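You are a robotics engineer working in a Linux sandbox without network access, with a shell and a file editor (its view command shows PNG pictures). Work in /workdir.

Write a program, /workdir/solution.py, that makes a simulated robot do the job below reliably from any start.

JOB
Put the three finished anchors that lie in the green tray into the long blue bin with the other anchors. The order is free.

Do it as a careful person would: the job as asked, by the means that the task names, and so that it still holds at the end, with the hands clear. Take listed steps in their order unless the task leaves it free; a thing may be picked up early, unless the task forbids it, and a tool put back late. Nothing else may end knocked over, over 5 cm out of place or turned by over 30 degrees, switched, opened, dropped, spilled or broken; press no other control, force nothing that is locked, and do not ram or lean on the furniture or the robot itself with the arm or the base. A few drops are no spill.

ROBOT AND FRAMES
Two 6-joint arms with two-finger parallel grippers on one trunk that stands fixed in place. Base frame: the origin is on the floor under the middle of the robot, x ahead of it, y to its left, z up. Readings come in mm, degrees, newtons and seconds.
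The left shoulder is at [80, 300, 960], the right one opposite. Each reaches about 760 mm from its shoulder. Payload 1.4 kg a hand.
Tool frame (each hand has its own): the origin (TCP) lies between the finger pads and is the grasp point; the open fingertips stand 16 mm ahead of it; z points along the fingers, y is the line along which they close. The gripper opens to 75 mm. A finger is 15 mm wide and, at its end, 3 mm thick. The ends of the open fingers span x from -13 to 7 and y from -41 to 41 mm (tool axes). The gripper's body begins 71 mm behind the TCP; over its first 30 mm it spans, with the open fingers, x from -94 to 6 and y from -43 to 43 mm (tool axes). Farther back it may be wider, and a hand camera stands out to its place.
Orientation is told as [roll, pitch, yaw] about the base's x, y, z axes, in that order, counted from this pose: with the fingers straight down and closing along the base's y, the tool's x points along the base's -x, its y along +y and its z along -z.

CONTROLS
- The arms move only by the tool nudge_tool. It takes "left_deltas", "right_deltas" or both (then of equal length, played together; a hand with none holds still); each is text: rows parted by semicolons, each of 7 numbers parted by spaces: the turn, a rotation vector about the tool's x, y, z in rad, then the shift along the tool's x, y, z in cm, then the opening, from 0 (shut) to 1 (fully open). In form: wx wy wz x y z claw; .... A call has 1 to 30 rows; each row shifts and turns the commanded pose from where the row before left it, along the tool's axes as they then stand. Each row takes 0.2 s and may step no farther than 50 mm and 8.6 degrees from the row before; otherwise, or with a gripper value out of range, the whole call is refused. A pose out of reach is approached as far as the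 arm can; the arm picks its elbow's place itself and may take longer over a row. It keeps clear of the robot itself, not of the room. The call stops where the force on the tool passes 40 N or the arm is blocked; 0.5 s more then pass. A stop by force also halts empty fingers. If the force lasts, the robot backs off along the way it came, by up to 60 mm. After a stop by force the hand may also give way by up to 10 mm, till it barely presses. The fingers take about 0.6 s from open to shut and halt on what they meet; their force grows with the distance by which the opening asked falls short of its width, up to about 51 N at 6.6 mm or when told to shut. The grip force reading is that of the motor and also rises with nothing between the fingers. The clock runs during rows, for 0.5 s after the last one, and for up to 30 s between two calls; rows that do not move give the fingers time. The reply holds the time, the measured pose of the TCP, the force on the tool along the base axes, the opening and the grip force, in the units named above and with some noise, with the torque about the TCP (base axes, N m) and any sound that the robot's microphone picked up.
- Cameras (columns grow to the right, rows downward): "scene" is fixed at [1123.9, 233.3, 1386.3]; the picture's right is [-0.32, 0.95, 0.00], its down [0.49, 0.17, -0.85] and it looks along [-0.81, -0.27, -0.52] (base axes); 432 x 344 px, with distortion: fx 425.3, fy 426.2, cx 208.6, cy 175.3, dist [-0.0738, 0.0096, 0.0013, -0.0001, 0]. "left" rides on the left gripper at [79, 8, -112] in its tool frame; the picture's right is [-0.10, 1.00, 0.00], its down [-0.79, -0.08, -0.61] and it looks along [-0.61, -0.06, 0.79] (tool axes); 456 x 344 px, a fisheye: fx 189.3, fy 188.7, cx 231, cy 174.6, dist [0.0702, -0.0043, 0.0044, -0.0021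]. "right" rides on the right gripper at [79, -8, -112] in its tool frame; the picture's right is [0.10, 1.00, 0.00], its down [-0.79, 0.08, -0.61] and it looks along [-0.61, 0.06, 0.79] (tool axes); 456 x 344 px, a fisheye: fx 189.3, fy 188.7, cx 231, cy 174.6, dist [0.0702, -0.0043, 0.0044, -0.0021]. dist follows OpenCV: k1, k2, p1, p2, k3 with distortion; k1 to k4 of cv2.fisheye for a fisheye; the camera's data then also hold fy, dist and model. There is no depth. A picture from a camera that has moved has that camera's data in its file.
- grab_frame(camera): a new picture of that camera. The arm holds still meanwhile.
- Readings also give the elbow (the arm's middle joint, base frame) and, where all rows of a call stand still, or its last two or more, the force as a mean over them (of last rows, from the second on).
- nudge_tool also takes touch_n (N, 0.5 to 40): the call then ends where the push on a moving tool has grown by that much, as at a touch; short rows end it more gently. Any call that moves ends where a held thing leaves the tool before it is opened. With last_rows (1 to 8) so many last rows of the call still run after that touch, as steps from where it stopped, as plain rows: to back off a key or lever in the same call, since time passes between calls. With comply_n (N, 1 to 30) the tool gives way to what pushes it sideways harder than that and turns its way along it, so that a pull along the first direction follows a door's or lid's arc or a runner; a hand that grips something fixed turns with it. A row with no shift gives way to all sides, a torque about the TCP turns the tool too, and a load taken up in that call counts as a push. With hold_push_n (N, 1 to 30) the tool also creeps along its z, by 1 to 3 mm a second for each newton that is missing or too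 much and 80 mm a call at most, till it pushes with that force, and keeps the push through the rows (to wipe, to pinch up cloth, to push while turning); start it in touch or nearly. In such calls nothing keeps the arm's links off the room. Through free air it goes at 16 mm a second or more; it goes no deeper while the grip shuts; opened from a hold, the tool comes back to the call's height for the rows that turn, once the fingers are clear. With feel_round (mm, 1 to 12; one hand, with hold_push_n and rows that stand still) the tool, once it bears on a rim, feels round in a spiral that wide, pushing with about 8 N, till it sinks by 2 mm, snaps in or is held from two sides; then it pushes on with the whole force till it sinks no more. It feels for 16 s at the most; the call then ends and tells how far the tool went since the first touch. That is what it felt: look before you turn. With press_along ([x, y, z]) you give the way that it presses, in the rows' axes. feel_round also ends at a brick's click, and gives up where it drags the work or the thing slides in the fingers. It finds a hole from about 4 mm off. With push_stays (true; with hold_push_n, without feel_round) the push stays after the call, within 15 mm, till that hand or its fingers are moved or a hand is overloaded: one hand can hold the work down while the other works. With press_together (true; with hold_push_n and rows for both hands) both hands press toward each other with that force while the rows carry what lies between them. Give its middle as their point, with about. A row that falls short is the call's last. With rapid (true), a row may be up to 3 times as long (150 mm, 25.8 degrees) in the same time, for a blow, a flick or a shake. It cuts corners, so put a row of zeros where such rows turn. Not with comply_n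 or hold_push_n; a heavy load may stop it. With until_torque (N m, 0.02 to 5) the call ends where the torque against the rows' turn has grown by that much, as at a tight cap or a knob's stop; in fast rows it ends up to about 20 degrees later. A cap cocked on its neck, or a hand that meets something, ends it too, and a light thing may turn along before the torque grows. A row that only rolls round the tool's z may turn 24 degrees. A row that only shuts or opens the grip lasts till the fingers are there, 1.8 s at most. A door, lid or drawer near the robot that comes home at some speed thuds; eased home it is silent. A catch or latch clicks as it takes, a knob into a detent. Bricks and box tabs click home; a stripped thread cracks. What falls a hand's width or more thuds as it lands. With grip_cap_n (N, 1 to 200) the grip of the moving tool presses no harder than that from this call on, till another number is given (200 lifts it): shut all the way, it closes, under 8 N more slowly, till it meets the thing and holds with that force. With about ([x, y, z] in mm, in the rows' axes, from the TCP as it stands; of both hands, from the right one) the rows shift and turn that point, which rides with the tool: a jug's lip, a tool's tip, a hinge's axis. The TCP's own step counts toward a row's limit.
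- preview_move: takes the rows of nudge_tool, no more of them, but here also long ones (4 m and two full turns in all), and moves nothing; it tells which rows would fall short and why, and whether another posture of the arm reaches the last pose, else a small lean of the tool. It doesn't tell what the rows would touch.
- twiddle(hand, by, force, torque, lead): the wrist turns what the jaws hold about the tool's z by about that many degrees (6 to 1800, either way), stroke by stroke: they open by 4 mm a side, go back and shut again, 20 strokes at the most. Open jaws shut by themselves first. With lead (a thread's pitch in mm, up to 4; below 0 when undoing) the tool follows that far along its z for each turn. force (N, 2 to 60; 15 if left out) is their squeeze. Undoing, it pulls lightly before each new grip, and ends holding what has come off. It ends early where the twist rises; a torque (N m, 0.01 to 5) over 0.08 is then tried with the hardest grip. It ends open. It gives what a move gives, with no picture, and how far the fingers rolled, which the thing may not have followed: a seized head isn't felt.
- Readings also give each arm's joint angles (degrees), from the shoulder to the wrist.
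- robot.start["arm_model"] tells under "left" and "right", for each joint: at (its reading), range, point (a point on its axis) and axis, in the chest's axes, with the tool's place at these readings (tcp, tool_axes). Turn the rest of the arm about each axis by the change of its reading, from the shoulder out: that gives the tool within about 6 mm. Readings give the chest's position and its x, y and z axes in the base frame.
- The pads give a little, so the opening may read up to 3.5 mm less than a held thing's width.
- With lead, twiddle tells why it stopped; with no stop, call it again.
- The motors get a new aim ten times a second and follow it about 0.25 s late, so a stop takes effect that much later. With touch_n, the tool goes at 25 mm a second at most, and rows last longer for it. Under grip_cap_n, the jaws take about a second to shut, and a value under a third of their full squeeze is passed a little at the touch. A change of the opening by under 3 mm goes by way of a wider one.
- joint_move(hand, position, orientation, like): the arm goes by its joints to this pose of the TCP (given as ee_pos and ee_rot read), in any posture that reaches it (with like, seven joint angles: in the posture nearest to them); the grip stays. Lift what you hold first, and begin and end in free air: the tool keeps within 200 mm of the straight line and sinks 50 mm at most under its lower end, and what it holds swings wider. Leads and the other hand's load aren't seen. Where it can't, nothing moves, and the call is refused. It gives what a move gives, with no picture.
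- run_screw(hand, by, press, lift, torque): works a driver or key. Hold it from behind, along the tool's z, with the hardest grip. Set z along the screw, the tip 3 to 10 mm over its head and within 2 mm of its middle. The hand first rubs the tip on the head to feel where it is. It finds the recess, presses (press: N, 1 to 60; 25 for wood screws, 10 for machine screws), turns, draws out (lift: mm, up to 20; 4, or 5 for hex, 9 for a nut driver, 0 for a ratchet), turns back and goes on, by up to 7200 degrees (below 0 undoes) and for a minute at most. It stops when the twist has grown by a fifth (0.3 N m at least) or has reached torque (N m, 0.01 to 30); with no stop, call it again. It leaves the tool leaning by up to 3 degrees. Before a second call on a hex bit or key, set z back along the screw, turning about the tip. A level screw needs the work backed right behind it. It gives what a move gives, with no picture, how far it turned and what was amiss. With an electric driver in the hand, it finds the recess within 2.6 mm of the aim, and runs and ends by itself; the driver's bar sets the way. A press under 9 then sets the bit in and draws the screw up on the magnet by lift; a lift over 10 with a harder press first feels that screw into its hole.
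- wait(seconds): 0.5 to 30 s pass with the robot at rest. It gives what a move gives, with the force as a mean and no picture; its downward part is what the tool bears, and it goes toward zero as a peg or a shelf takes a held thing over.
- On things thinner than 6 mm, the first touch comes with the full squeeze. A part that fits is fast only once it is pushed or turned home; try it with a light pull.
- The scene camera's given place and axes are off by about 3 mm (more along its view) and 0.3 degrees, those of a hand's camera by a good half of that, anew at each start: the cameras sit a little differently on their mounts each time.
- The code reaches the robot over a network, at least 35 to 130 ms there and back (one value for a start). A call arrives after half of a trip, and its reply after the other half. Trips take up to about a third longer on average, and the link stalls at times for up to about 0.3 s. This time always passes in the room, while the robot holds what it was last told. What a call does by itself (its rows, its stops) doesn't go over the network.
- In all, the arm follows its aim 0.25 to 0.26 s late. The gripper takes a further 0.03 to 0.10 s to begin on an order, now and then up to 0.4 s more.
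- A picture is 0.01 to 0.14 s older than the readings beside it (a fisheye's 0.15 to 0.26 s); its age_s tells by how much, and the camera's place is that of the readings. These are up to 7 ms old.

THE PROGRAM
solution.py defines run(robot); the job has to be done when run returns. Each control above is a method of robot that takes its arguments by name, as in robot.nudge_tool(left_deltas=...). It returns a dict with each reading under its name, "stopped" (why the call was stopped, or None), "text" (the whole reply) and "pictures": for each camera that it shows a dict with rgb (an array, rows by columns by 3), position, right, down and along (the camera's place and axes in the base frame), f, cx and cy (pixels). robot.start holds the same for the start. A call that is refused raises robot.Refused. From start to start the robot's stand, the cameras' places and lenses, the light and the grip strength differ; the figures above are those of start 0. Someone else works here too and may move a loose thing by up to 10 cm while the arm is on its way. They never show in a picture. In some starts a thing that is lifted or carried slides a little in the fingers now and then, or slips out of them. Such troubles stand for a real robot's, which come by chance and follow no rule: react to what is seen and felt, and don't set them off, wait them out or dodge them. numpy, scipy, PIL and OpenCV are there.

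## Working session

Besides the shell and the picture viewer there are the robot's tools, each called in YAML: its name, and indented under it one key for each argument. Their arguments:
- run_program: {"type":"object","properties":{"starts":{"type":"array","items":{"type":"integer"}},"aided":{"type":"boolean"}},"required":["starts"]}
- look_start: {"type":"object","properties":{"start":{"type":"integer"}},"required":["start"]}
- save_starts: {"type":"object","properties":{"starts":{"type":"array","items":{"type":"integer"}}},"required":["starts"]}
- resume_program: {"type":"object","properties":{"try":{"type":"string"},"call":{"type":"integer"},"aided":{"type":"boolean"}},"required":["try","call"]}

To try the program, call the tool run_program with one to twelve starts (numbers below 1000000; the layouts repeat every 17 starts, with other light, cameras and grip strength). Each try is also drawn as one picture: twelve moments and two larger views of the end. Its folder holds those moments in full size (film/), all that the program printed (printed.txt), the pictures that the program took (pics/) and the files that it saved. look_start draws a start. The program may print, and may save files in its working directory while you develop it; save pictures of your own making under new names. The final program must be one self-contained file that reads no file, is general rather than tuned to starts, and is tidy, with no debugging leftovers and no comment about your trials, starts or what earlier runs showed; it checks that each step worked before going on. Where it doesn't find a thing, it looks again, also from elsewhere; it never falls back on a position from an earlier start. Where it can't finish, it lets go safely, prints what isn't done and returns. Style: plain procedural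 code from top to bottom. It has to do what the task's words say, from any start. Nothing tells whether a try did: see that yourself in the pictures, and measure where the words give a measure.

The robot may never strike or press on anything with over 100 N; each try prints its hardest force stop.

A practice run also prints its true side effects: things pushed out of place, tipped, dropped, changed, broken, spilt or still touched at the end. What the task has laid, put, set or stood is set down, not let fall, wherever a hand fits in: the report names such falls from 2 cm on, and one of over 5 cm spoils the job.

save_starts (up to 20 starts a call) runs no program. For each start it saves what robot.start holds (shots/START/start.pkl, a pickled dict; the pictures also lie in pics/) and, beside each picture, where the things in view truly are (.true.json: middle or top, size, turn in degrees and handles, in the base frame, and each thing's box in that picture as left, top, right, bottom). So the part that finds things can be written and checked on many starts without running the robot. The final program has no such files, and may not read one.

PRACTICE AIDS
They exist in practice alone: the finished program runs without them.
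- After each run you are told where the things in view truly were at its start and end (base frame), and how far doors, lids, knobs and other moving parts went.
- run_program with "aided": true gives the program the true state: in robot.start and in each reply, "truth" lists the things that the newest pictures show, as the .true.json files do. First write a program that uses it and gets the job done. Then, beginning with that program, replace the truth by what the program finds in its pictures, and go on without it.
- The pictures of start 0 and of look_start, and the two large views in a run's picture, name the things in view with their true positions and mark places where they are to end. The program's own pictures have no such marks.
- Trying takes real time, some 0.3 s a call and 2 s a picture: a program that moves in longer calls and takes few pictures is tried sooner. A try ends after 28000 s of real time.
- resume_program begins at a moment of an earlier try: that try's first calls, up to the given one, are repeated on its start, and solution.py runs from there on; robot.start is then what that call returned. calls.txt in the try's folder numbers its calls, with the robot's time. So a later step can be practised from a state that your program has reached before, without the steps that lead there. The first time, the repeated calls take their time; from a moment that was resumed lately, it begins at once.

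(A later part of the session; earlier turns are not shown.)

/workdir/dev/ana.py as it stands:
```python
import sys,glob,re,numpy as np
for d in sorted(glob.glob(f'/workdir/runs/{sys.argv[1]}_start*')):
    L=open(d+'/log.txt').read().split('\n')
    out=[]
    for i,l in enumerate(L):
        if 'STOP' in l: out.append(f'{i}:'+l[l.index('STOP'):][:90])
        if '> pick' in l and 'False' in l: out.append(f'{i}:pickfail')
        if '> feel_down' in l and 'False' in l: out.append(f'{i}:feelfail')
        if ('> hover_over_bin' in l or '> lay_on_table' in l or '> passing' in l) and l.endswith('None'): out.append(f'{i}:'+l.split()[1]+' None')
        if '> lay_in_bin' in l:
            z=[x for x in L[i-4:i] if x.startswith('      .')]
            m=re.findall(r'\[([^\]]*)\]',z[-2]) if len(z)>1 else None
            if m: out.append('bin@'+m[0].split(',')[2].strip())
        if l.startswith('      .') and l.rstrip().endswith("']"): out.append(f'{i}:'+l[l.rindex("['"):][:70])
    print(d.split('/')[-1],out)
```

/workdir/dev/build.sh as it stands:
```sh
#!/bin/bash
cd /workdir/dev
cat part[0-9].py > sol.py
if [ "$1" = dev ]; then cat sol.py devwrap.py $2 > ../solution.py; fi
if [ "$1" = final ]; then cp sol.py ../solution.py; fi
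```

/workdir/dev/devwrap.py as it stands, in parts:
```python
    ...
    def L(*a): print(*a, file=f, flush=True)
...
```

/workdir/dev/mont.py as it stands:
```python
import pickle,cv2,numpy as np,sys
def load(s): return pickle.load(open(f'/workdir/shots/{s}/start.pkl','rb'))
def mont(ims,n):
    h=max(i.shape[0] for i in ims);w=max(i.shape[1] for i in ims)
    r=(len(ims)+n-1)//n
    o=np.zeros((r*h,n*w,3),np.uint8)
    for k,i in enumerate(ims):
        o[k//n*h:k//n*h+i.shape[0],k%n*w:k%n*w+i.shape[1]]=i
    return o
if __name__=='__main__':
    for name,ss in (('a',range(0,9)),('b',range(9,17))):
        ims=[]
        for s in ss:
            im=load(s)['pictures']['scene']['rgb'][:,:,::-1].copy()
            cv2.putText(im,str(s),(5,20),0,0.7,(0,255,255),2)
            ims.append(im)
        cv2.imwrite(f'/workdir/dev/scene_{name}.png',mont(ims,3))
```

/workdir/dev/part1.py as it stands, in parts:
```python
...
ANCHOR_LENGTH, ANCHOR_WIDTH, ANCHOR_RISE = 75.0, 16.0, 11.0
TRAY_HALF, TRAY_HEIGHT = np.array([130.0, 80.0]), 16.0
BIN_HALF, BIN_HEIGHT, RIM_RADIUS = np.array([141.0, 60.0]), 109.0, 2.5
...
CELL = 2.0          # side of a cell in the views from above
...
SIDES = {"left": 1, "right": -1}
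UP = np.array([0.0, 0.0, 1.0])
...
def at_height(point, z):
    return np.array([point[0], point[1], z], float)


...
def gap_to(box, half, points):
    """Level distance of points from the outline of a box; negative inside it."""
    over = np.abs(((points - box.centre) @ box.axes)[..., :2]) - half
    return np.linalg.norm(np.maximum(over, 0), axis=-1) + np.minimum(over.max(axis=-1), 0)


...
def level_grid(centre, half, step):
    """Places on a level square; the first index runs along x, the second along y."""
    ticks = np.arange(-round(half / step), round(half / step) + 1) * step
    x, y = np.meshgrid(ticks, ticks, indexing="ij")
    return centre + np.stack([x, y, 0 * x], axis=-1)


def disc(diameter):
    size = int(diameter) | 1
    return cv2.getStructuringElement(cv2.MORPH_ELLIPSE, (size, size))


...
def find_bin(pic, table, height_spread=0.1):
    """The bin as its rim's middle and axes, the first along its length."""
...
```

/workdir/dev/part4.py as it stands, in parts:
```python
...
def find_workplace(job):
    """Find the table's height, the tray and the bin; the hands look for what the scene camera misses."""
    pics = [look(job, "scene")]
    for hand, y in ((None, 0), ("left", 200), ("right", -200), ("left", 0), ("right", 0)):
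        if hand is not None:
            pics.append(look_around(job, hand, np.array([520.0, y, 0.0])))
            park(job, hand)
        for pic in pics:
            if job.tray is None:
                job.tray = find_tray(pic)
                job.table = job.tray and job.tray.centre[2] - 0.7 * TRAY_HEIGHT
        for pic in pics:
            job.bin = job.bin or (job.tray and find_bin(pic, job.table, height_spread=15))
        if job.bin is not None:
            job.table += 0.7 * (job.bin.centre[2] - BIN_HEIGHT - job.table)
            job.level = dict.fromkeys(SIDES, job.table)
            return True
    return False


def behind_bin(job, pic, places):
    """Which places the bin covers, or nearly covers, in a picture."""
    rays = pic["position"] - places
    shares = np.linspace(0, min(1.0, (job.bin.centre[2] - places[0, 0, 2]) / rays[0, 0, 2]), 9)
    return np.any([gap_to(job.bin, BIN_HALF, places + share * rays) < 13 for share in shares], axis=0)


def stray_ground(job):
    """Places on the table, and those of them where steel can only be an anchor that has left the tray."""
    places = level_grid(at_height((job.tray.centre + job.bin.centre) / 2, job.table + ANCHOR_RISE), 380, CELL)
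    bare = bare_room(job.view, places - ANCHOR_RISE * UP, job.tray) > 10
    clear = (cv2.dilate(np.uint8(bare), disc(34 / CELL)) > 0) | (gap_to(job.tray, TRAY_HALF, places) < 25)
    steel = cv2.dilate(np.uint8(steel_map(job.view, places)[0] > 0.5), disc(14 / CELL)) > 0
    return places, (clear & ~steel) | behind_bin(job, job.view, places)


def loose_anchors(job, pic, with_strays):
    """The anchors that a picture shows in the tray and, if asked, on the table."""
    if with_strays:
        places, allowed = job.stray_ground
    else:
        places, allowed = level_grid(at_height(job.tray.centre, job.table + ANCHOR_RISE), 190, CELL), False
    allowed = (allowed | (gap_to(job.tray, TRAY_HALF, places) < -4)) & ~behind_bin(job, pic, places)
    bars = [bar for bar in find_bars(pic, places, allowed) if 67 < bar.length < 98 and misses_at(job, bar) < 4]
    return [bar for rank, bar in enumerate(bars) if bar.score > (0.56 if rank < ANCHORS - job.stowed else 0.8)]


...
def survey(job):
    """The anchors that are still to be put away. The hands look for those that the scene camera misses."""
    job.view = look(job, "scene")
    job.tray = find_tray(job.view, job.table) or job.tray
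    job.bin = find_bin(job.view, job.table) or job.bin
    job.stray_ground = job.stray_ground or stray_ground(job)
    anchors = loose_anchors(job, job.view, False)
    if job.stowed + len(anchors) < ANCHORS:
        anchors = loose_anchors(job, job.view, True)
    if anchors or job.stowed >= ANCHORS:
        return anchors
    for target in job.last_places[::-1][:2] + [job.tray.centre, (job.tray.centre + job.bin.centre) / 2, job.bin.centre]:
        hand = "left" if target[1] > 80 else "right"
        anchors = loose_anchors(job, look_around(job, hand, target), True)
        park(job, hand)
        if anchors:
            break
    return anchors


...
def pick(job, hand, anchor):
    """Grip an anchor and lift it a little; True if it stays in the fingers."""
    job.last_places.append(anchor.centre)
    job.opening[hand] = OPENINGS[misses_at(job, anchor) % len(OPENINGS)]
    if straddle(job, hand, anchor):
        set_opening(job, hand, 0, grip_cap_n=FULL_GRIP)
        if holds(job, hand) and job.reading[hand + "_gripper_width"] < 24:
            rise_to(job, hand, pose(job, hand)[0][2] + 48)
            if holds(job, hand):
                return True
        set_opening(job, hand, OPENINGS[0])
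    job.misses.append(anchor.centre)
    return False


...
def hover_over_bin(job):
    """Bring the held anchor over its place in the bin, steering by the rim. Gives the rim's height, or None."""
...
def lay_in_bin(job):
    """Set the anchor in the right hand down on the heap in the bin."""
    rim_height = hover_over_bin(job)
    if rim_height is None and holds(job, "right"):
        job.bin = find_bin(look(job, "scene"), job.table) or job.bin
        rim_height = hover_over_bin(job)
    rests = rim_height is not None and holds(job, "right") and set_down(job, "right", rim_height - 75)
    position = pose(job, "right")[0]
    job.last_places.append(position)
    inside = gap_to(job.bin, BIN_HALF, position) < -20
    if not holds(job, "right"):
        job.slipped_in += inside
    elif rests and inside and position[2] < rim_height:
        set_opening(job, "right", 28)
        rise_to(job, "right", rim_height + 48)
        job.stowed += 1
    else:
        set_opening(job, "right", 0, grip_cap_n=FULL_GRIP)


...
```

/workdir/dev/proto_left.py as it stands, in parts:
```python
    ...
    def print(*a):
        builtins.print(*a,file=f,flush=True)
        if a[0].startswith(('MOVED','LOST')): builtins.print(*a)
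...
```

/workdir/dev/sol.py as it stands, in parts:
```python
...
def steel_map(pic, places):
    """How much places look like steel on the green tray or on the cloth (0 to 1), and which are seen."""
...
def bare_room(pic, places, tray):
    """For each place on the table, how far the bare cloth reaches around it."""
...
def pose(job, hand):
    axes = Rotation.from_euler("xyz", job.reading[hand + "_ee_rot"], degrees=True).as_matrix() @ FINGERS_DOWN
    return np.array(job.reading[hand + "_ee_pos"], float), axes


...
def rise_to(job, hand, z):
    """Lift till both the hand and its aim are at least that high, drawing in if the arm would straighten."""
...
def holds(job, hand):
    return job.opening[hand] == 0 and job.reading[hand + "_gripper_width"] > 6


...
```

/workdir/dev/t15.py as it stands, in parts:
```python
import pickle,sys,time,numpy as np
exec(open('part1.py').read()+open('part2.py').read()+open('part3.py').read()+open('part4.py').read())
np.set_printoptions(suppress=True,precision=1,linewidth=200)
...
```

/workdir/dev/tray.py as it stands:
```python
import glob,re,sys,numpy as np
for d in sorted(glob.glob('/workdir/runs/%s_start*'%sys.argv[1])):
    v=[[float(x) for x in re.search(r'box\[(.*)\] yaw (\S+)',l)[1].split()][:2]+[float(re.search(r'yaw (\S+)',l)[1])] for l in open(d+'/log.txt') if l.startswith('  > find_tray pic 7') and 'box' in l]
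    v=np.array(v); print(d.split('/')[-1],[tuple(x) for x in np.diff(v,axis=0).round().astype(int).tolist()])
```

```bash
cd /workdir/dev && python - <<'E'
s=open('part4.py').read()
s=s.replace('''            job.table += 0.7 * (job.bin.centre[2] - BIN_HEIGHT - job.table)
            job.level = dict.fromkeys(SIDES, job.table)
''','''            job.table = (job.table + job.bin.centre[2] - BIN_HEIGHT) / 2
            # Till a hand has felt the table, it reckons with a higher one.
            job.level = dict.fromkeys(SIDES, job.table + 7)
''')
old=s[s.index('def stray_ground'):s.index('def loose_anchors')]
new='''def stray_ground(job, pics):
    """Places on the table, and those of them where steel can only be an anchor that has left the tray."""
    places = level_grid(at_height((job.tray.centre + job.bin.centre) / 2, job.table + ANCHOR_RISE), 380, CELL)
    ground = behind_bin(job, pics[0], places)
    for pic in pics:
        bare = bare_room(pic, places - ANCHOR_RISE * UP, job.tray) > 10
        clear = (cv2.dilate(np.uint8(bare), disc(34 / CELL)) > 0) | (gap_to(job.tray, TRAY_HALF, places) < 25)
        ground |= clear & (cv2.dilate(np.uint8(steel_map(pic, places)[0] > 0.5), disc(14 / CELL)) == 0)
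    return places, ground


'''
s=s.replace(old,new)
s=s.replace('''job.stray_ground or stray_ground(job)''','''job.stray_ground or stray_ground(job, [job.robot.start["pictures"]["scene"], job.view])''')
s=s.replace('''            rise_to(job, hand, pose(job, hand)[0][2] + 48)
''','''            job.table = np.clip(job.table, job.level[hand] - 8, job.level[hand] + 3)
            rise_to(job, hand, pose(job, hand)[0][2] + 48)
''')
s=s.replace('''    rim_height = hover_over_bin(job)
    if rim_height is None and holds(job, "right"):
''','''    job.bin = find_bin(job.view, job.table) or job.bin
    rim_height = hover_over_bin(job)
    if rim_height is None and holds(job, "right"):
''')
open('part4.py','w').write(s)
E
./build.sh dev; python - <<'E'
import pickle
S=pickle.load(open('/workdir/shots/5/start.pkl','rb')); print({k:(type(v).__name__) for k,v in S['pictures']['scene'].items()})
E
```

```text
{'position': 'ndarray', 'right': 'ndarray', 'down': 'ndarray', 'along': 'ndarray', 'f': 'float', 'cx': 'float', 'cy': 'float', 'fy': 'float', 'dist': 'ndarray', 'model': 'str', 'age_s': 'float', 'rgb': 'ndarray'}
```

run_program:
  starts: [234,237,254,205,226,258,238,255]

```text
start 234: the program ran to its end; ended at 361 s after 309 calls; force stops 0; side effects: finished anchor was let fall 2 cm into its place; picture: runs/021_start234/film.png
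truly, at the start (base frame, mm): finished anchor middle [513.0, 197.0, 763.0], turned -134.0 degrees; blue fabric bin top [574.0, -226.0, 754.0], turned -135.0 degrees; finished anchor middle [552.0, 156.0, 763.0], turned 45.0 degrees; finished anchor middle [590.0, 108.0, 763.0], turned 98.0 degrees; finished anchor middle [515.0, -228.0, 791.0], turned 95.0 degrees; finished anchor middle [529.0, -201.0, 798.0], turned 166.0 degrees; finished anchor middle [553.0, -245.0, 793.0], turned 6.0 degrees; finished anchor middle [563.0, -228.0, 806.0], turned -134.0 degrees; finished anchor middle [500.0, -157.0, 784.0], turned 60.0 degrees; finished anchor middle [563.0, -236.0, 784.0], turned -164.0 degrees; finished anchor middle [549.0, -179.0, 806.0], turned 52.0 degrees; blue fabric bin middle [574.0, -226.0, 806.0], turned -135.0 degrees; finished anchor middle [589.0, -299.0, 798.0], turned -146.0 degrees; finished anchor middle [525.0, -141.0, 805.0], turned 72.0 degrees; finished anchor middle [599.0, -269.0, 809.0], turned 52.0 degrees; finished anchor middle [563.0, -185.0, 790.0], turned 54.0 degrees
truly, at the end (base frame, mm): finished anchor middle [509.0, -208.0, 797.0], turned -119.0 degrees; finished anchor middle [562.0, -214.0, 808.0], turned -132.0 degrees; finished anchor middle [595.0, -222.0, 807.0], turned -164.0 degrees; finished anchor middle [553.0, -235.0, 805.0], turned 48.0 degrees; finished anchor middle [484.0, -174.0, 789.0], turned 3.0 degrees; finished anchor middle [553.0, -245.0, 793.0], turned 5.0 degrees; finished anchor middle [529.0, -202.0, 795.0], turned 169.0 degrees; finished anchor middle [589.0, -299.0, 798.0], turned -146.0 degrees; finished anchor middle [563.0, -235.0, 783.0], turned -167.0 degrees; finished anchor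 middle [599.0, -269.0, 808.0], turned 53.0 degrees; finished anchor middle [612.0, -301.0, 789.0], turned -2.0 degrees; finished anchor middle [499.0, -157.0, 784.0], turned 60.0 degrees; blue fabric bin middle [574.0, -226.0, 806.0], turned -135.0 degrees; finished anchor middle [599.0, -266.0, 788.0], turned -133.0 degrees; finished anchor middle [549.0, -177.0, 804.0], turned 48.0 degrees; finished anchor middle [605.0, -250.0, 792.0], turned 92.0 degrees
Done: 3 anchors set down in the bin, 0 slipped into it.

start 237: the program ran to its end; ended at 340 s after 307 calls; force stops 0; side effects: none; picture: runs/021_start237/film.png
truly, at the start (base frame, mm): finished anchor middle [513.0, 197.0, 763.0], turned -134.0 degrees; finished anchor middle [552.0, 156.0, 763.0], turned 45.0 degrees; finished anchor middle [590.0, 108.0, 763.0], turned 98.0 degrees; finished anchor middle [469.0, -186.0, 781.0], turned 136.0 degrees; finished anchor middle [487.0, -174.0, 791.0], turned 1.0 degrees; finished anchor middle [529.0, -201.0, 798.0], turned 166.0 degrees; finished anchor middle [553.0, -245.0, 793.0], turned 6.0 degrees; finished anchor middle [563.0, -228.0, 806.0], turned -134.0 degrees; finished anchor middle [500.0, -157.0, 784.0], turned 60.0 degrees; finished anchor middle [563.0, -236.0, 784.0], turned -164.0 degrees; finished anchor middle [549.0, -179.0, 806.0], turned 52.0 degrees; blue fabric bin middle [574.0, -226.0, 806.0], turned -135.0 degrees; finished anchor middle [589.0, -299.0, 798.0], turned -146.0 degrees; finished anchor middle [525.0, -141.0, 805.0], turned 72.0 degrees; finished anchor middle [524.0, -141.0, 791.0], turned -4.0 degrees; finished anchor middle [599.0, -269.0, 809.0], turned 52.0 degrees
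truly, at the end (base frame, mm): finished anchor middle [514.0, -186.0, 806.0], turned -80.0 degrees; finished anchor middle [565.0, -217.0, 808.0], turned -131.0 degrees; finished anchor middle [589.0, -238.0, 822.0], turned 34.0 degrees; finished anchor middle [554.0, -235.0, 805.0], turned -114.0 degrees; finished anchor middle [487.0, -175.0, 790.0], turned -4.0 degrees; finished anchor middle [552.0, -244.0, 793.0], turned 5.0 degrees; finished anchor middle [529.0, -201.0, 797.0], turned 167.0 degrees; finished anchor middle [563.0, -235.0, 784.0], turned -167.0 degrees; finished anchor middle [599.0, -269.0, 808.0], turned 52.0 degrees; finished anchor middle [612.0, -301.0, 789.0], turned -2.0 degrees; finished anchor middle [500.0, -157.0, 784.0], turned 63.0 degrees; blue fabric bin middle [574.0, -226.0, 806.0], turned -135.0 degrees; finished anchor middle [599.0, -266.0, 788.0], turned -133.0 degrees; finished anchor middle [549.0, -178.0, 805.0], turned 51.0 degrees; finished anchor middle [605.0, -250.0, 792.0], turned 92.0 degrees; finished anchor middle [523.0, -141.0, 791.0], turned -4.0 degrees
Done: 3 anchors set down in the bin, 0 slipped into it.

start 254: the program ran to its end; ended at 397 s after 378 calls; force stops 0; side effects: none; picture: runs/021_start254/film.png
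truly, at the start (base frame, mm): finished anchor middle [513.0, 197.0, 763.0], turned -134.0 degrees; finished anchor middle [552.0, 156.0, 763.0], turned 45.0 degrees; finished anchor middle [590.0, 108.0, 763.0], turned 98.0 degrees; finished anchor middle [515.0, -228.0, 791.0], turned 95.0 degrees; finished anchor middle [469.0, -186.0, 781.0], turned 136.0 degrees; finished anchor middle [487.0, -174.0, 791.0], turned 1.0 degrees; finished anchor middle [529.0, -201.0, 798.0], turned 166.0 degrees; finished anchor middle [553.0, -245.0, 793.0], turned 6.0 degrees; finished anchor middle [563.0, -228.0, 806.0], turned -134.0 degrees; finished anchor middle [500.0, -157.0, 784.0], turned 60.0 degrees; finished anchor middle [563.0, -236.0, 784.0], turned -164.0 degrees; finished anchor middle [549.0, -179.0, 806.0], turned 52.0 degrees; finished anchor middle [589.0, -299.0, 798.0], turned -146.0 degrees; finished anchor middle [489.0, -139.0, 777.0], turned -48.0 degrees; blue fabric bin middle [574.0, -226.0, 806.0], turned -135.0 degrees; finished anchor middle [599.0, -269.0, 809.0], turned 52.0 degrees
truly, at the end (base frame, mm): finished anchor middle [525.0, -202.0, 813.0], turned -40.0 degrees; finished anchor middle [567.0, -227.0, 805.0], turned -129.0 degrees; finished anchor middle [589.0, -224.0, 808.0], turned -122.0 degrees; finished anchor middle [515.0, -229.0, 790.0], turned 98.0 degrees; finished anchor middle [548.0, -234.0, 805.0], turned 56.0 degrees; finished anchor middle [552.0, -245.0, 793.0], turned 3.0 degrees; finished anchor middle [487.0, -174.0, 790.0], turned 1.0 degrees; finished anchor middle [588.0, -300.0, 798.0], turned -144.0 degrees; finished anchor middle [528.0, -200.0, 797.0], turned 169.0 degrees; finished anchor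 middle [599.0, -270.0, 807.0], turned 50.0 degrees; finished anchor middle [612.0, -301.0, 789.0], turned -2.0 degrees; finished anchor middle [499.0, -157.0, 784.0], turned 60.0 degrees; blue fabric bin middle [574.0, -226.0, 806.0], turned -135.0 degrees; finished anchor middle [599.0, -266.0, 788.0], turned -133.0 degrees; finished anchor middle [547.0, -178.0, 804.0], turned 50.0 degrees; finished anchor middle [489.0, -139.0, 777.0], turned -48.0 degrees
Done: 3 anchors set down in the bin, 0 slipped into it.

start 205: the program ran to its end; ended at 313 s after 319 calls; force stops 0; side effects: none; picture: runs/021_start205/film.png
truly, at the start (base frame, mm): finished anchor middle [442.0, 197.0, 763.0], turned -134.0 degrees; finished anchor middle [481.0, 156.0, 763.0], turned 45.0 degrees; finished anchor middle [519.0, 108.0, 763.0], turned 98.0 degrees; finished anchor middle [444.0, -228.0, 791.0], turned 95.0 degrees; finished anchor middle [482.0, -245.0, 793.0], turned 6.0 degrees; finished anchor middle [441.0, -230.0, 773.0], turned -120.0 degrees; finished anchor middle [493.0, -228.0, 806.0], turned -134.0 degrees; finished anchor middle [458.0, -201.0, 798.0], turned 166.0 degrees; finished anchor middle [398.0, -186.0, 781.0], turned 136.0 degrees; finished anchor middle [518.0, -299.0, 798.0], turned -146.0 degrees; finished anchor middle [492.0, -236.0, 784.0], turned -164.0 degrees; finished anchor middle [417.0, -174.0, 791.0], turned 1.0 degrees; finished anchor middle [528.0, -269.0, 809.0], turned 52.0 degrees; blue fabric bin middle [503.0, -226.0, 806.0], turned -135.0 degrees; finished anchor middle [478.0, -179.0, 806.0], turned 52.0 degrees; finished anchor middle [528.0, -266.0, 788.0], turned -133.0 degrees
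truly, at the end (base frame, mm): finished anchor middle [450.0, -188.0, 805.0], turned -80.0 degrees; finished anchor middle [518.0, -243.0, 821.0], turned 48.0 degrees; finished anchor middle [496.0, -211.0, 811.0], turned -154.0 degrees; finished anchor middle [443.0, -229.0, 791.0], turned 119.0 degrees; finished anchor middle [518.0, -300.0, 797.0], turned -144.0 degrees; finished anchor middle [481.0, -244.0, 793.0], turned 0.0 degrees; finished anchor middle [398.0, -186.0, 781.0], turned 135.0 degrees; finished anchor middle [528.0, -270.0, 807.0], turned 52.0 degrees; finished anchor middle [542.0, -301.0, 789.0], turned -1.0 degrees; finished anchor middle [460.0, -199.0, 790.0], turned 171.0 degrees; finished anchor middle [414.0, -173.0, 789.0], turned 4.0 degrees; finished anchor middle [529.0, -266.0, 788.0], turned -134.0 degrees; blue fabric bin middle [504.0, -226.0, 806.0], turned -135.0 degrees; finished anchor middle [420.0, -184.0, 763.0], turned -132.0 degrees; finished anchor middle [535.0, -250.0, 792.0], turned 93.0 degrees; finished anchor middle [571.0, -323.0, 786.0], turned 116.0 degrees
Done: 3 anchors set down in the bin, 0 slipped into it.

start 226: the program ran to its end; ended at 414 s after 330 calls; force stops 0; side effects: none; picture: runs/021_start226/film.png
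truly, at the start (base frame, mm): finished anchor middle [513.0, 197.0, 763.0], turned -134.0 degrees; finished anchor middle [552.0, 156.0, 763.0], turned 45.0 degrees; finished anchor middle [590.0, 108.0, 763.0], turned 98.0 degrees; finished anchor middle [515.0, -228.0, 791.0], turned 95.0 degrees; finished anchor middle [469.0, -186.0, 781.0], turned 136.0 degrees; finished anchor middle [512.0, -230.0, 773.0], turned -120.0 degrees; finished anchor middle [487.0, -174.0, 791.0], turned 1.0 degrees; finished anchor middle [529.0, -201.0, 798.0], turned 166.0 degrees; finished anchor middle [553.0, -245.0, 793.0], turned 6.0 degrees; finished anchor middle [490.0, -184.0, 763.0], turned -131.0 degrees; finished anchor middle [563.0, -228.0, 806.0], turned -134.0 degrees; finished anchor middle [563.0, -236.0, 784.0], turned -164.0 degrees; finished anchor middle [549.0, -179.0, 806.0], turned 52.0 degrees; finished anchor middle [589.0, -299.0, 798.0], turned -146.0 degrees; blue fabric bin middle [574.0, -226.0, 806.0], turned -135.0 degrees; finished anchor middle [525.0, -141.0, 805.0], turned 72.0 degrees
truly, at the end (base frame, mm): finished anchor middle [515.0, -213.0, 796.0], turned -69.0 degrees; finished anchor middle [565.0, -206.0, 810.0], turned 41.0 degrees; finished anchor middle [591.0, -246.0, 820.0], turned 1.0 degrees; finished anchor middle [515.0, -228.0, 790.0], turned 98.0 degrees; finished anchor middle [468.0, -186.0, 781.0], turned 134.0 degrees; finished anchor middle [552.0, -244.0, 793.0], turned 3.0 degrees; finished anchor middle [485.0, -174.0, 790.0], turned 2.0 degrees; finished anchor middle [588.0, -300.0, 798.0], turned -145.0 degrees; finished anchor middle [529.0, -201.0, 796.0], turned 172.0 degrees; finished anchor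 middle [559.0, -226.0, 805.0], turned -140.0 degrees; finished anchor middle [599.0, -270.0, 808.0], turned 52.0 degrees; finished anchor middle [613.0, -301.0, 789.0], turned -2.0 degrees; blue fabric bin middle [574.0, -226.0, 806.0], turned -135.0 degrees; finished anchor middle [599.0, -266.0, 788.0], turned -133.0 degrees; finished anchor middle [549.0, -177.0, 804.0], turned 51.0 degrees; finished anchor middle [605.0, -250.0, 792.0], turned 93.0 degrees
Done: 3 anchors set down in the bin, 0 slipped into it.

start 258: the program ran to its end; ended at 374 s after 332 calls; force stops 0; side effects: none; picture: runs/021_start258/film.png
truly, at the start (base frame, mm): finished anchor middle [477.0, 232.0, 763.0], turned -134.0 degrees; blue fabric bin top [539.0, -191.0, 754.0], turned -135.0 degrees; finished anchor middle [517.0, 191.0, 763.0], turned 45.0 degrees; finished anchor middle [554.0, 143.0, 763.0], turned 98.0 degrees; finished anchor middle [479.0, -193.0, 791.0], turned 95.0 degrees; finished anchor middle [477.0, -195.0, 773.0], turned -120.0 degrees; finished anchor middle [518.0, -210.0, 793.0], turned 6.0 degrees; finished anchor middle [433.0, -151.0, 781.0], turned 136.0 degrees; finished anchor middle [553.0, -263.0, 798.0], turned -146.0 degrees; finished anchor middle [494.0, -166.0, 798.0], turned 166.0 degrees; finished anchor middle [528.0, -192.0, 806.0], turned -134.0 degrees; finished anchor middle [452.0, -138.0, 791.0], turned 1.0 degrees; finished anchor middle [528.0, -200.0, 784.0], turned -164.0 degrees; finished anchor middle [563.0, -234.0, 809.0], turned 52.0 degrees; finished anchor middle [549.0, -257.0, 763.0], turned -123.0 degrees; blue fabric bin middle [539.0, -191.0, 806.0], turned -135.0 degrees
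truly, at the end (base frame, mm): finished anchor middle [483.0, -154.0, 805.0], turned -93.0 degrees; finished anchor middle [552.0, -209.0, 821.0], turned -134.0 degrees; finished anchor middle [532.0, -178.0, 809.0], turned 149.0 degrees; finished anchor middle [478.0, -195.0, 791.0], turned 150.0 degrees; finished anchor middle [553.0, -264.0, 798.0], turned -146.0 degrees; finished anchor middle [477.0, -195.0, 773.0], turned -120.0 degrees; finished anchor middle [518.0, -209.0, 792.0], turned 4.0 degrees; finished anchor middle [520.0, -197.0, 804.0], turned -110.0 degrees; finished anchor middle [433.0, -151.0, 781.0], turned 137.0 degrees; finished anchor middle [577.0, -266.0, 789.0], turned -2.0 degrees; finished anchor middle [563.0, -234.0, 808.0], turned 53.0 degrees; finished anchor middle [450.0, -138.0, 790.0], turned 3.0 degrees; finished anchor middle [496.0, -165.0, 791.0], turned 176.0 degrees; finished anchor middle [564.0, -231.0, 788.0], turned -134.0 degrees; finished anchor middle [455.0, -149.0, 763.0], turned -132.0 degrees; blue fabric bin middle [539.0, -191.0, 806.0], turned -135.0 degrees
Done: 3 anchors set down in the bin, 0 slipped into it.

start 238: the program ran to its end; ended at 354 s after 325 calls; force stops 0; side effects: none; picture: runs/021_start238/film.png
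truly, at the start (base frame, mm): finished anchor middle [477.0, 232.0, 763.0], turned -134.0 degrees; blue fabric bin top [539.0, -191.0, 754.0], turned -135.0 degrees; finished anchor middle [517.0, 191.0, 763.0], turned 45.0 degrees; finished anchor middle [554.0, 143.0, 763.0], turned 98.0 degrees; finished anchor middle [479.0, -193.0, 791.0], turned 95.0 degrees; finished anchor middle [477.0, -195.0, 773.0], turned -120.0 degrees; finished anchor middle [518.0, -210.0, 793.0], turned 6.0 degrees; finished anchor middle [433.0, -151.0, 781.0], turned 136.0 degrees; finished anchor middle [553.0, -263.0, 798.0], turned -146.0 degrees; finished anchor middle [494.0, -166.0, 798.0], turned 166.0 degrees; finished anchor middle [528.0, -192.0, 806.0], turned -134.0 degrees; finished anchor middle [516.0, -210.0, 763.0], turned -122.0 degrees; finished anchor middle [452.0, -138.0, 791.0], turned 1.0 degrees; finished anchor middle [514.0, -197.0, 774.0], turned -51.0 degrees; finished anchor middle [528.0, -200.0, 784.0], turned -164.0 degrees; finished anchor middle [563.0, -234.0, 809.0], turned 52.0 degrees
truly, at the end (base frame, mm): finished anchor middle [486.0, -161.0, 800.0], turned -56.0 degrees; finished anchor middle [544.0, -202.0, 810.0], turned -141.0 degrees; finished anchor middle [534.0, -172.0, 807.0], turned 141.0 degrees; finished anchor middle [479.0, -193.0, 790.0], turned 98.0 degrees; finished anchor middle [553.0, -265.0, 797.0], turned -143.0 degrees; finished anchor middle [477.0, -195.0, 773.0], turned -119.0 degrees; finished anchor middle [514.0, -200.0, 805.0], turned -112.0 degrees; finished anchor middle [433.0, -151.0, 781.0], turned 132.0 degrees; finished anchor middle [516.0, -207.0, 792.0], turned 2.0 degrees; finished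 anchor middle [549.0, -257.0, 763.0], turned -123.0 degrees; finished anchor middle [557.0, -239.0, 799.0], turned 52.0 degrees; finished anchor middle [517.0, -211.0, 763.0], turned -121.0 degrees; finished anchor middle [578.0, -266.0, 789.0], turned -1.0 degrees; finished anchor middle [449.0, -138.0, 789.0], turned 3.0 degrees; finished anchor middle [496.0, -163.0, 789.0], turned 172.0 degrees; finished anchor middle [514.0, -197.0, 774.0], turned -52.0 degrees
Done: 3 anchors set down in the bin, 0 slipped into it.

start 255: the program ran to its end; ended at 431 s after 396 calls; force stops 0; side effects: none; picture: runs/021_start255/film.png
truly, at the start (base frame, mm): finished anchor middle [477.0, 232.0, 763.0], turned -134.0 degrees; finished anchor middle [517.0, 191.0, 763.0], turned 45.0 degrees; finished anchor middle [554.0, 143.0, 763.0], turned 98.0 degrees; finished anchor middle [479.0, -193.0, 791.0], turned 95.0 degrees; finished anchor middle [477.0, -195.0, 773.0], turned -120.0 degrees; finished anchor middle [518.0, -210.0, 793.0], turned 6.0 degrees; finished anchor middle [433.0, -151.0, 781.0], turned 136.0 degrees; finished anchor middle [553.0, -263.0, 798.0], turned -146.0 degrees; finished anchor middle [494.0, -166.0, 798.0], turned 166.0 degrees; finished anchor middle [528.0, -192.0, 806.0], turned -134.0 degrees; finished anchor middle [516.0, -210.0, 763.0], turned -122.0 degrees; finished anchor middle [452.0, -138.0, 791.0], turned 1.0 degrees; finished anchor middle [514.0, -197.0, 774.0], turned -51.0 degrees; finished anchor middle [528.0, -200.0, 784.0], turned -164.0 degrees; finished anchor middle [549.0, -257.0, 763.0], turned -123.0 degrees; finished anchor middle [563.0, -234.0, 809.0], turned 52.0 degrees
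truly, at the end (base frame, mm): finished anchor middle [533.0, -181.0, 812.0], turned -116.0 degrees; finished anchor middle [553.0, -204.0, 825.0], turned -132.0 degrees; finished anchor middle [504.0, -146.0, 816.0], turned 159.0 degrees; finished anchor middle [480.0, -193.0, 790.0], turned 100.0 degrees; finished anchor middle [553.0, -264.0, 798.0], turned -146.0 degrees; finished anchor middle [477.0, -195.0, 773.0], turned -120.0 degrees; finished anchor middle [517.0, -209.0, 793.0], turned 4.0 degrees; finished anchor middle [433.0, -151.0, 781.0], turned 132.0 degrees; finished anchor middle [549.0, -257.0, 763.0], turned -123.0 degrees; finished anchor middle [526.0, -192.0, 806.0], turned -134.0 degrees; finished anchor middle [577.0, -266.0, 789.0], turned -2.0 degrees; finished anchor middle [563.0, -234.0, 808.0], turned 54.0 degrees; finished anchor middle [450.0, -139.0, 790.0], turned 1.0 degrees; finished anchor middle [496.0, -164.0, 791.0], turned 169.0 degrees; finished anchor middle [528.0, -200.0, 784.0], turned -166.0 degrees; finished anchor middle [564.0, -231.0, 788.0], turned -134.0 degrees
Done: 3 anchors set down in the bin, 0 slipped into it.
```

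```bash
cd /workdir/dev && python ana.py 021; python tray.py 021; for d in ../runs/021_*; do echo "$(basename $d): $(grep '> passing_place' $d/log.txt | sed 's/.*-> //' | cut -c1-22 | tr '\n' ' ') | $(grep '> survey' $d/log.txt | awk -F'<' '{printf NF-1" "}')"; done; cat feel.py; grep -n 'lay_in_bin\|feel_down right\|> feel_down  right' ../runs/021_start234/log.txt | head -30
```

```text
021_start205 ['bin@816.7', 'bin@827.7', 'bin@894.6']
021_start226 ['bin@897.6', 'bin@897.2', 'bin@896.5']
021_start234 ['bin@900.0', 'bin@831.2', 'bin@840.4']
021_start237 ['bin@896.3', 'bin@896.9', 'bin@897.5']
021_start238 ['bin@896.8', 'bin@824.3', 'bin@899.7']
021_start254 ['bin@895.6', 'bin@897.7', 'bin@898.4']
021_start255 ['120:pickfail', 'bin@899.6', 'bin@899.8', 'bin@838.4']
021_start258 ['bin@898.8', 'bin@900.8', 'bin@834.6']
021_start205 [(4, 3, 0), (0, 0, 0), (1, -2, 0)]
021_start226 [(0, 0, 0), (0, 0, 0), (4, -8, 0)]
021_start234 [(-1, -4, 0), (-1, -1, 0), (0, -4, 1)]
021_start237 [(0, -5, 0), (0, -3, 0), (0, -3, 0)]
021_start238 [(1, 0, 0), (1, -2, 0), (0, 0, 0)]
021_start254 [(-1, 6, 0), (-2, 2, 0), (0, 1, 0)]
021_start255 [(0, 0, 0), (0, 0, 0), (4, 5, -1), (-1, 1, 0)]
021_start258 [(6, -10, 0), (1, -2, 0), (1, -1, 0)]
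021_start205: <[383.3   8.1 734. ] y <[386.6  15.8 745.1] y <[386.7  16.1 745.2] y  | 3 2 1 0 
021_start226: <[409.3  23.2 747.2] y <[409.7  20.8 747.2] y <[410.7  11.8 747.2] y  | 1 2 1 0 
021_start234: <[409.5   0.1 744.2] y <[410.7   1.  748.2] y <[409.7  -0.3 750.8] y  | 3 2 1 0 
021_start237: <[378.3  22.4 744.7] y <[380.1  20.1 748.5] y <[380.3  17.3 750.7] y  | 3 2 1 0 
021_start238: <[365.   59.4 745.3] y <[365.6  59.3 745.8] y <[366.5  57.6 748.5] y  | 3 2 1 0 
021_start254: <[378.5  31.4 760.5] y <[375.7  34.5 755.9] y <[374.8  35.5 755.9] y  | 3 2 1 0 
021_start255: <[372.1 110.2 748.9] y <[372.2 110.2 748.9] y <[372.3 110.3 748.9] y <[384.5 108.6 748.9] y  | 3 3 2 1 0 
021_start258: <[385.8  93.9 734.6] y <[392.3  84.7 746.8] y <[385.   83.7 747.7] y  | 3 2 1 0 
import sys,glob,re,numpy as np
np.set_printoptions(suppress=True,precision=1,linewidth=220)
def parse(l):
    m=re.findall(r'\[([^\]]*)\]',l); p=[float(x) for x in m[0].split(',')]; a=[float(x) for x in m[3].split()]
    return p,float(re.search(r'T (\S+)',l)[1]),a,float(re.search(r'q \S+ (\S+)',l)[1])
for d in sorted(glob.glob(f'/workdir/runs/{sys.argv[1]}')):
    cur=None
    for l in open(d+'/log.txt'):
        if l.startswith('== feel_down'): cur=[]
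        elif l.startswith('  > feel_down'):
            z=[c[0][2] for c in cur[:-1]]; T=[c[1] for c in cur[:-1]]
            print(l.split()[2][0],'e%d'%cur[0][3],'z%.0f'%z[-1],'T',' '.join('%.1f'%t for t in T[-9:]),'| after %.1f dz %.1f'%(cur[-1][1],cur[-1][0][2]-z[-1])); cur=None
        elif cur is not None and l.startswith('      .'): cur.append(parse(l))
108:  > feel_down  right 726.2 -> True
117:== lay_in_bin 
143:  > feel_down  right 785.2 -> True
147:  > lay_in_bin  -> None
253:  > feel_down  right 729.9 -> True
262:== lay_in_bin 
298:  > feel_down  right 787.7 -> True
301:  > lay_in_bin  -> None
408:  > feel_down  right 729.7 -> True
417:== lay_in_bin 
448:  > feel_down  right 789.6 -> True
451:  > lay_in_bin  -> None
```

```bash
cd /workdir/dev && sed -n 117,147p ../runs/021_start234/log.txt | cut -c1-170 | sed 's/      \. //'; echo ======; sed -n 60,121p ../runs/021_start255/log.txt | cut -c1-150 | sed 's/      \. //' | grep -v '^[lr] ' ; sed -n 104,120p ../runs/021_start255/log.txt | cut -c1-150 | sed 's/      \. //'; cat view.py
```

```text
== lay_in_bin 
  > fit_rim pic box[ 565.7 -232.   857.2] yaw -46 lean 0.0 [40 40 0.1] -> box[ 566.8 -233.2  857.2] yaw -44 lean 0.0
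  > find_bin pic 748.2 -> box[ 566.8 -233.2  857.2] yaw -44 lean 0.0
  > bin_posture  8.3 -> [-60.0 [-43.8 10 0]]
r 97.0 [397.8, 19.7, 894.2] [-1.4, -8.6, -3.6] F [3.6, 1.4, -1.5] w 13.1 T -0.39 q 50.1 51.6 aim [403.  23. 909.]  
r 97.8 [398.3, 20.2, 907.0] [-1.1, -8.8, -3.6] F [-3.4, -4.0, -3.5] w 13.1 T -1.81 q 50.0 48.8 aim [403.  23. 918.]  
r 100.6 [510.8, -184.9, 912.2] [0.9, -10.5, -43.7] F [-10.4, -1.7, -2.3] w 13.1 T -1.45 q 45.9 54.7 aim [ 515. -183.  909.]  
    pic 9 right
  > fit_rim pic box[ 566.8 -233.2  857.2] yaw -44 lean 0.0 [15 15 8] -> box[ 571.5 -228.6  858.1] yaw -49 lean 2.2
r 101.6 [531.6, -184.0, 906.0] [0.8, -10.5, -44.1] F [-12.1, -1.8, -2.6] w 13.1 T -1.80 q 53.6 42.3 aim [ 532. -184.  905.]  
r 102.6 [531.5, -182.7, 862.4] [0.1, -10.0, -43.9] F [6.5, 0.1, 1.8] w 13.1 T 1.44 q 54.2 51.1 aim [ 532. -184.  865.]  
  > hover_over_bin  -> 860.2
r 103.9 [531.5, -182.6, 862.3] [0.1, -10.0, -43.8] F [2.7, 1.4, 0.2] w 13.9 T 0.36 q 54.2 51.2 aim [ 532. -184.  865.]  
== feel_down  right 785.2
r 104.8 [531.8, -183.0, 859.6] [0.1, -10.1, -43.9] F [0.5, -0.1, 0.2] w 13.9 T 0.10 q 54.2 51.7 aim [ 532. -184.  862.]  
r 105.6 [530.0, -183.0, 853.8] [-0.2, -9.9, -43.8] F [5.9, 1.1, 0.5] w 13.9 T 0.84 q 54.3 53.0 aim [ 532. -184.  859.]  
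r 106.4 [530.6, -183.3, 851.9] [-0.1, -9.9, -43.9] F [3.8, 0.4, -0.9] w 13.9 T -0.03 q 54.3 53.4 aim [ 532. -184.  856.]  
r 107.2 [532.0, -183.5, 850.2] [0.2, -10.1, -43.9] F [10.4, 3.2, 0.6] w 13.9 T 1.44 q 54.3 53.8 aim [ 532. -184.  853.]  
r 108.0 [531.8, -183.1, 846.9] [0.2, -10.1, -43.9] F [10.9, 2.7, -0.1] w 13.9 T 1.15 q 54.3 54.5 aim [ 532. -184.  850.]  
r 108.8 [531.4, -183.0, 843.4] [0.2, -10.1, -43.9] F [7.9, 2.9, 1.0] w 13.9 T 1.40 q 54.3 55.2 aim [ 532. -184.  847.]  
r 109.7 [531.3, -182.8, 843.0] [0.1, -10.1, -43.9] F [5.6, 0.8, 1.8] w 13.9 T 1.45 q 54.4 55.2 aim [ 532. -184.  844.]  
r 110.5 [530.2, -182.9, 839.6] [0.1, -9.9, -43.8] F [7.3, 1.7, 1.5] w 13.9 T 1.61 q 54.4 56.0 aim [ 532. -184.  841.]  
r 111.3 [530.2, -182.9, 839.1] [0.1, -9.9, -43.9] F [9.6, 1.8, 2.5] w 13.9 T 2.26 q 54.4 56.1 aim [ 532. -184.  838.]  
r 112.1 [530.4, -182.8, 838.3] [0.2, -9.8, -43.9] F [2.1, 1.1, 2.1] w 13.9 T 1.21 q 54.4 56.2 aim [ 532. -184.  835.]  
r 112.9 [530.3, -182.7, 837.8] [0.5, -9.8, -44.0] F [10.6, 2.5, 2.9] w 13.9 T 2.58 q 54.1 57.0 aim [ 532. -184.  832.]  
r 113.9 [526.9, -183.0, 838.2] [0.0, -9.3, -43.9] F [5.9, 0.7, -3.2] w 13.9 T -0.77 q 53.9 57.2 aim [ 532. -184.  847.]  
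  > feel_down  right 785.2 -> True
r 114.9 [527.7, -182.7, 840.2] [0.1, -9.4, -43.9] F [-2.1, -0.3, -1.1] w 27.8 T -0.74 q 54.0 56.7 aim [ 532. -184.  847.]  
r 116.2 [519.8, -184.1, 900.0] [0.0, -9.2, -43.8] F [-7.7, -2.0, -3.6] w 27.8 T -2.05 q 51.0 48.5 aim [ 524. -186.  908.]  
r 117.0 [519.9, -184.0, 905.4] [0.2, -9.4, -43.8] F [-1.3, 0.5, -3.2] w 27.8 T -1.47 q 50.9 47.4 aim [ 524. -186.  913.]  
  > lay_in_bin  -> None
======
  > find_bars pic -> [<[477.3 229.2 764.8] y-46 l78 s0.96>]
  > offset_from_hand  left <[477.3 229.2 764.8] y-46 l78 s0.96> -> [2.2 4. ]
== feel_down  left 728.8
  > feel_down  left 728.8 -> True
    pic 7 left
  > find_bars pic -> [<[466.2 243.  764.8] y-46 l46 s0.70>]
  > offset_from_hand  left <[466.2 243.  764.8] y-46 l46 s0.70> -> [19.1  3.7]
    pic 8 left
  > find_bars pic -> [<[478.8 230.6 764.5] y-45 l76 s0.92>]
  > offset_from_hand  left <[478.8 230.6 764.5] y-45 l76 s0.92> -> [14.2  0.5]
    pic 9 left
  > find_bars pic -> [<[478.5 226.3 764.8] y-47 l79 s0.97>]
  > offset_from_hand  left <[478.5 226.3 764.8] y-47 l79 s0.97> -> [3.  6.1]
    pic 10 left
  > find_bars pic -> [<[477.9 228.8 764.7] y-47 l77 s0.96>]
  > offset_from_hand  left <[477.9 228.8 764.7] y-47 l77 s0.96> -> [2.3 0.9]
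== feel_down  left 728.7
  > feel_down  left 728.7 -> True
    pic 11 left
  > find_bars pic -> [<[468.6 240.2 765.1] y-46 l52 s0.73>]
  > offset_from_hand  left <[468.6 240.2 765.1] y-46 l52 s0.73> -> [19.7  0.8]
  > pick  left <[466.1 240.6 759.9] y-47 l85 s0.96> -> False
l 72.1 [482.1, 225.2, 787.1] [-0.3, -10.2, -45.4] F [0.6, 1.1, 2.4] w 43.9 T 1.00 q 44.7 86.4 aim [479. 226. 781.]  
l 72.9 [482.3, 225.6, 784.3] [-0.3, -10.2, -45.3] F [0.4, -0.8, 1.7] w 43.9 T 0.75 q 45.1 86.5 aim [479. 226. 778.]  
l 73.7 [482.2, 225.7, 780.0] [-0.3, -10.2, -45.3] F [-0.9, 0.1, 2.8] w 43.9 T 0.94 q 45.5 86.8 aim [479. 226. 775.]  
l 74.5 [482.3, 225.5, 776.7] [-0.3, -10.2, -45.4] F [-1.9, -0.1, 2.5] w 43.9 T 0.67 q 45.9 86.9 aim [479. 226. 772.]  
l 75.2 [482.1, 225.4, 775.0] [-0.3, -10.3, -45.4] F [0.4, 0.4, 2.5] w 43.9 T 1.05 q 46.0 87.1 aim [479. 226. 769.]  
l 76.0 [481.1, 225.6, 771.2] [-0.4, -10.1, -45.4] F [0.1, 0.4, 1.6] w 43.9 T 0.60 q 46.4 87.4 aim [479. 226. 766.]  
l 76.8 [481.6, 225.7, 770.6] [-0.3, -10.2, -45.4] F [-1.5, 1.3, 3.1] w 43.9 T 0.88 q 46.5 87.5 aim [479. 226. 763.]  
l 77.6 [481.5, 225.4, 770.3] [-0.3, -10.2, -45.4] F [-1.1, 0.7, 4.2] w 43.9 T 1.44 q 46.5 87.5 aim [479. 226. 760.]  
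l 78.3 [481.6, 225.5, 769.9] [-0.3, -10.2, -45.4] F [-2.1, 2.4, 5.2] w 43.9 T 1.51 q 46.5 87.5 aim [479. 226. 757.]  
l 79.1 [481.7, 225.5, 771.0] [-0.3, -10.2, -45.4] F [-2.0, 0.7, 0.1] w 43.9 T -0.28 q 46.4 87.4 aim [479. 226. 769.]  
  > feel_down  left 728.7 -> True
    pic 11 left
  > find_bars pic -> [<[468.6 240.2 765.1] y-46 l52 s0.73>]
  > offset_from_hand  left <[468.6 240.2 765.1] y-46 l52 s0.73> -> [19.7  0.8]
l 80.5 [475.9, 226.6, 803.7] [-1.2, -8.9, -45.2] F [0.0, 0.5, -3.1] w 43.9 T -1.26 q 43.2 84.9 aim [479. 226. 812.]  
l 81.3 [475.3, 226.5, 807.9] [-1.3, -8.7, -45.2] F [3.6, -0.1, -2.8] w 43.9 T -0.47 q 42.9 84.5 aim [479. 226. 817.]  
l 82.0 [475.3, 226.5, 807.7] [-1.3, -8.7, -45.2] F [1.0, 0.7, -1.6] w 43.9 T -0.45 q 42.9 84.5 aim [479. 226. 817.]  
import sys,glob,cv2
from mont import mont
d=sys.argv[1]; pat=sys.argv[2] if len(sys.argv)>2 else '*'
n=int(sys.argv[3]) if len(sys.argv)>3 else 3
fs=sorted(glob.glob(f'{d}/pics/{pat}.png'))
if len(sys.argv)>4: fs=fs[slice(*map(int,sys.argv[4].split(':')))]
ims=[]
for f in fs:
    im=cv2.imread(f); cv2.putText(im,f.split('/')[-1][:-4],(3,15),0,0.5,(0,255,255),1); ims.append(im)
cv2.imwrite('/workdir/dev/v.png',mont(ims,n))
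```

```bash
cd /workdir/dev && python - <<'E'
import pickle,cv2,numpy as np
from mont import mont
D=pickle.load(open('../runs/021_start255/D.pkl','rb'))
ims=[cv2.resize(D[k][1]['rgb'][110:300,130:330,::-1],None,fx=2.2,fy=2.2) for k in (10,11,15)]
cv2.imwrite('v.png',mont(ims,3)); print([D[k][0] for k in range(9,18)])
E
python - <<'E'
import glob,re,numpy as np
R=[]
for d in sorted(glob.glob('/workdir/runs/0[12][571]_start*')):
    try: L=open(d+'/log.txt').read().split('\n')
    except: continue
    for i,l in enumerate(L):
        if '> feel_down' in l and 'pic' in L[i+1]:
            for m in L[i+2:i+5]:
                if 'offset_from_hand' in m:
                    R.append((int(re.search(r' l(\d+) ',m)[1]),*map(float,re.findall(r'\[([^\]]*)\]',m)[-1].split()))); break
            else: R.append((0,0,0))
R=np.array(R); print(len(R),'none',(R[:,0]==0).sum())
for a,b in ((44,55),(55,62),(62,68),(68,74),(74,110)):
    r=R[(R[:,0]>=a)&(R[:,0]<b)]
    if len(r): print(a,b,len(r),'along',r[:,1].mean().round(1),r[:,1].max(),'across',r[:,2].mean().round(1),r[:,2].max())
E
```

```text
['left', 'left', 'left', 'scene', 'left', 'left', 'left', 'left', 'right']
207 none 27
44 55 3 along 19.9 21.0 across 1.8 3.7
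55 62 1 along 27.1 27.1 across 2.4 2.4
62 68 9 along 4.6 11.4 across 1.2 2.3
68 74 60 along 4.7 19.7 across 1.9 6.2
74 110 107 along 3.6 13.7 across 2.3 6.6
```

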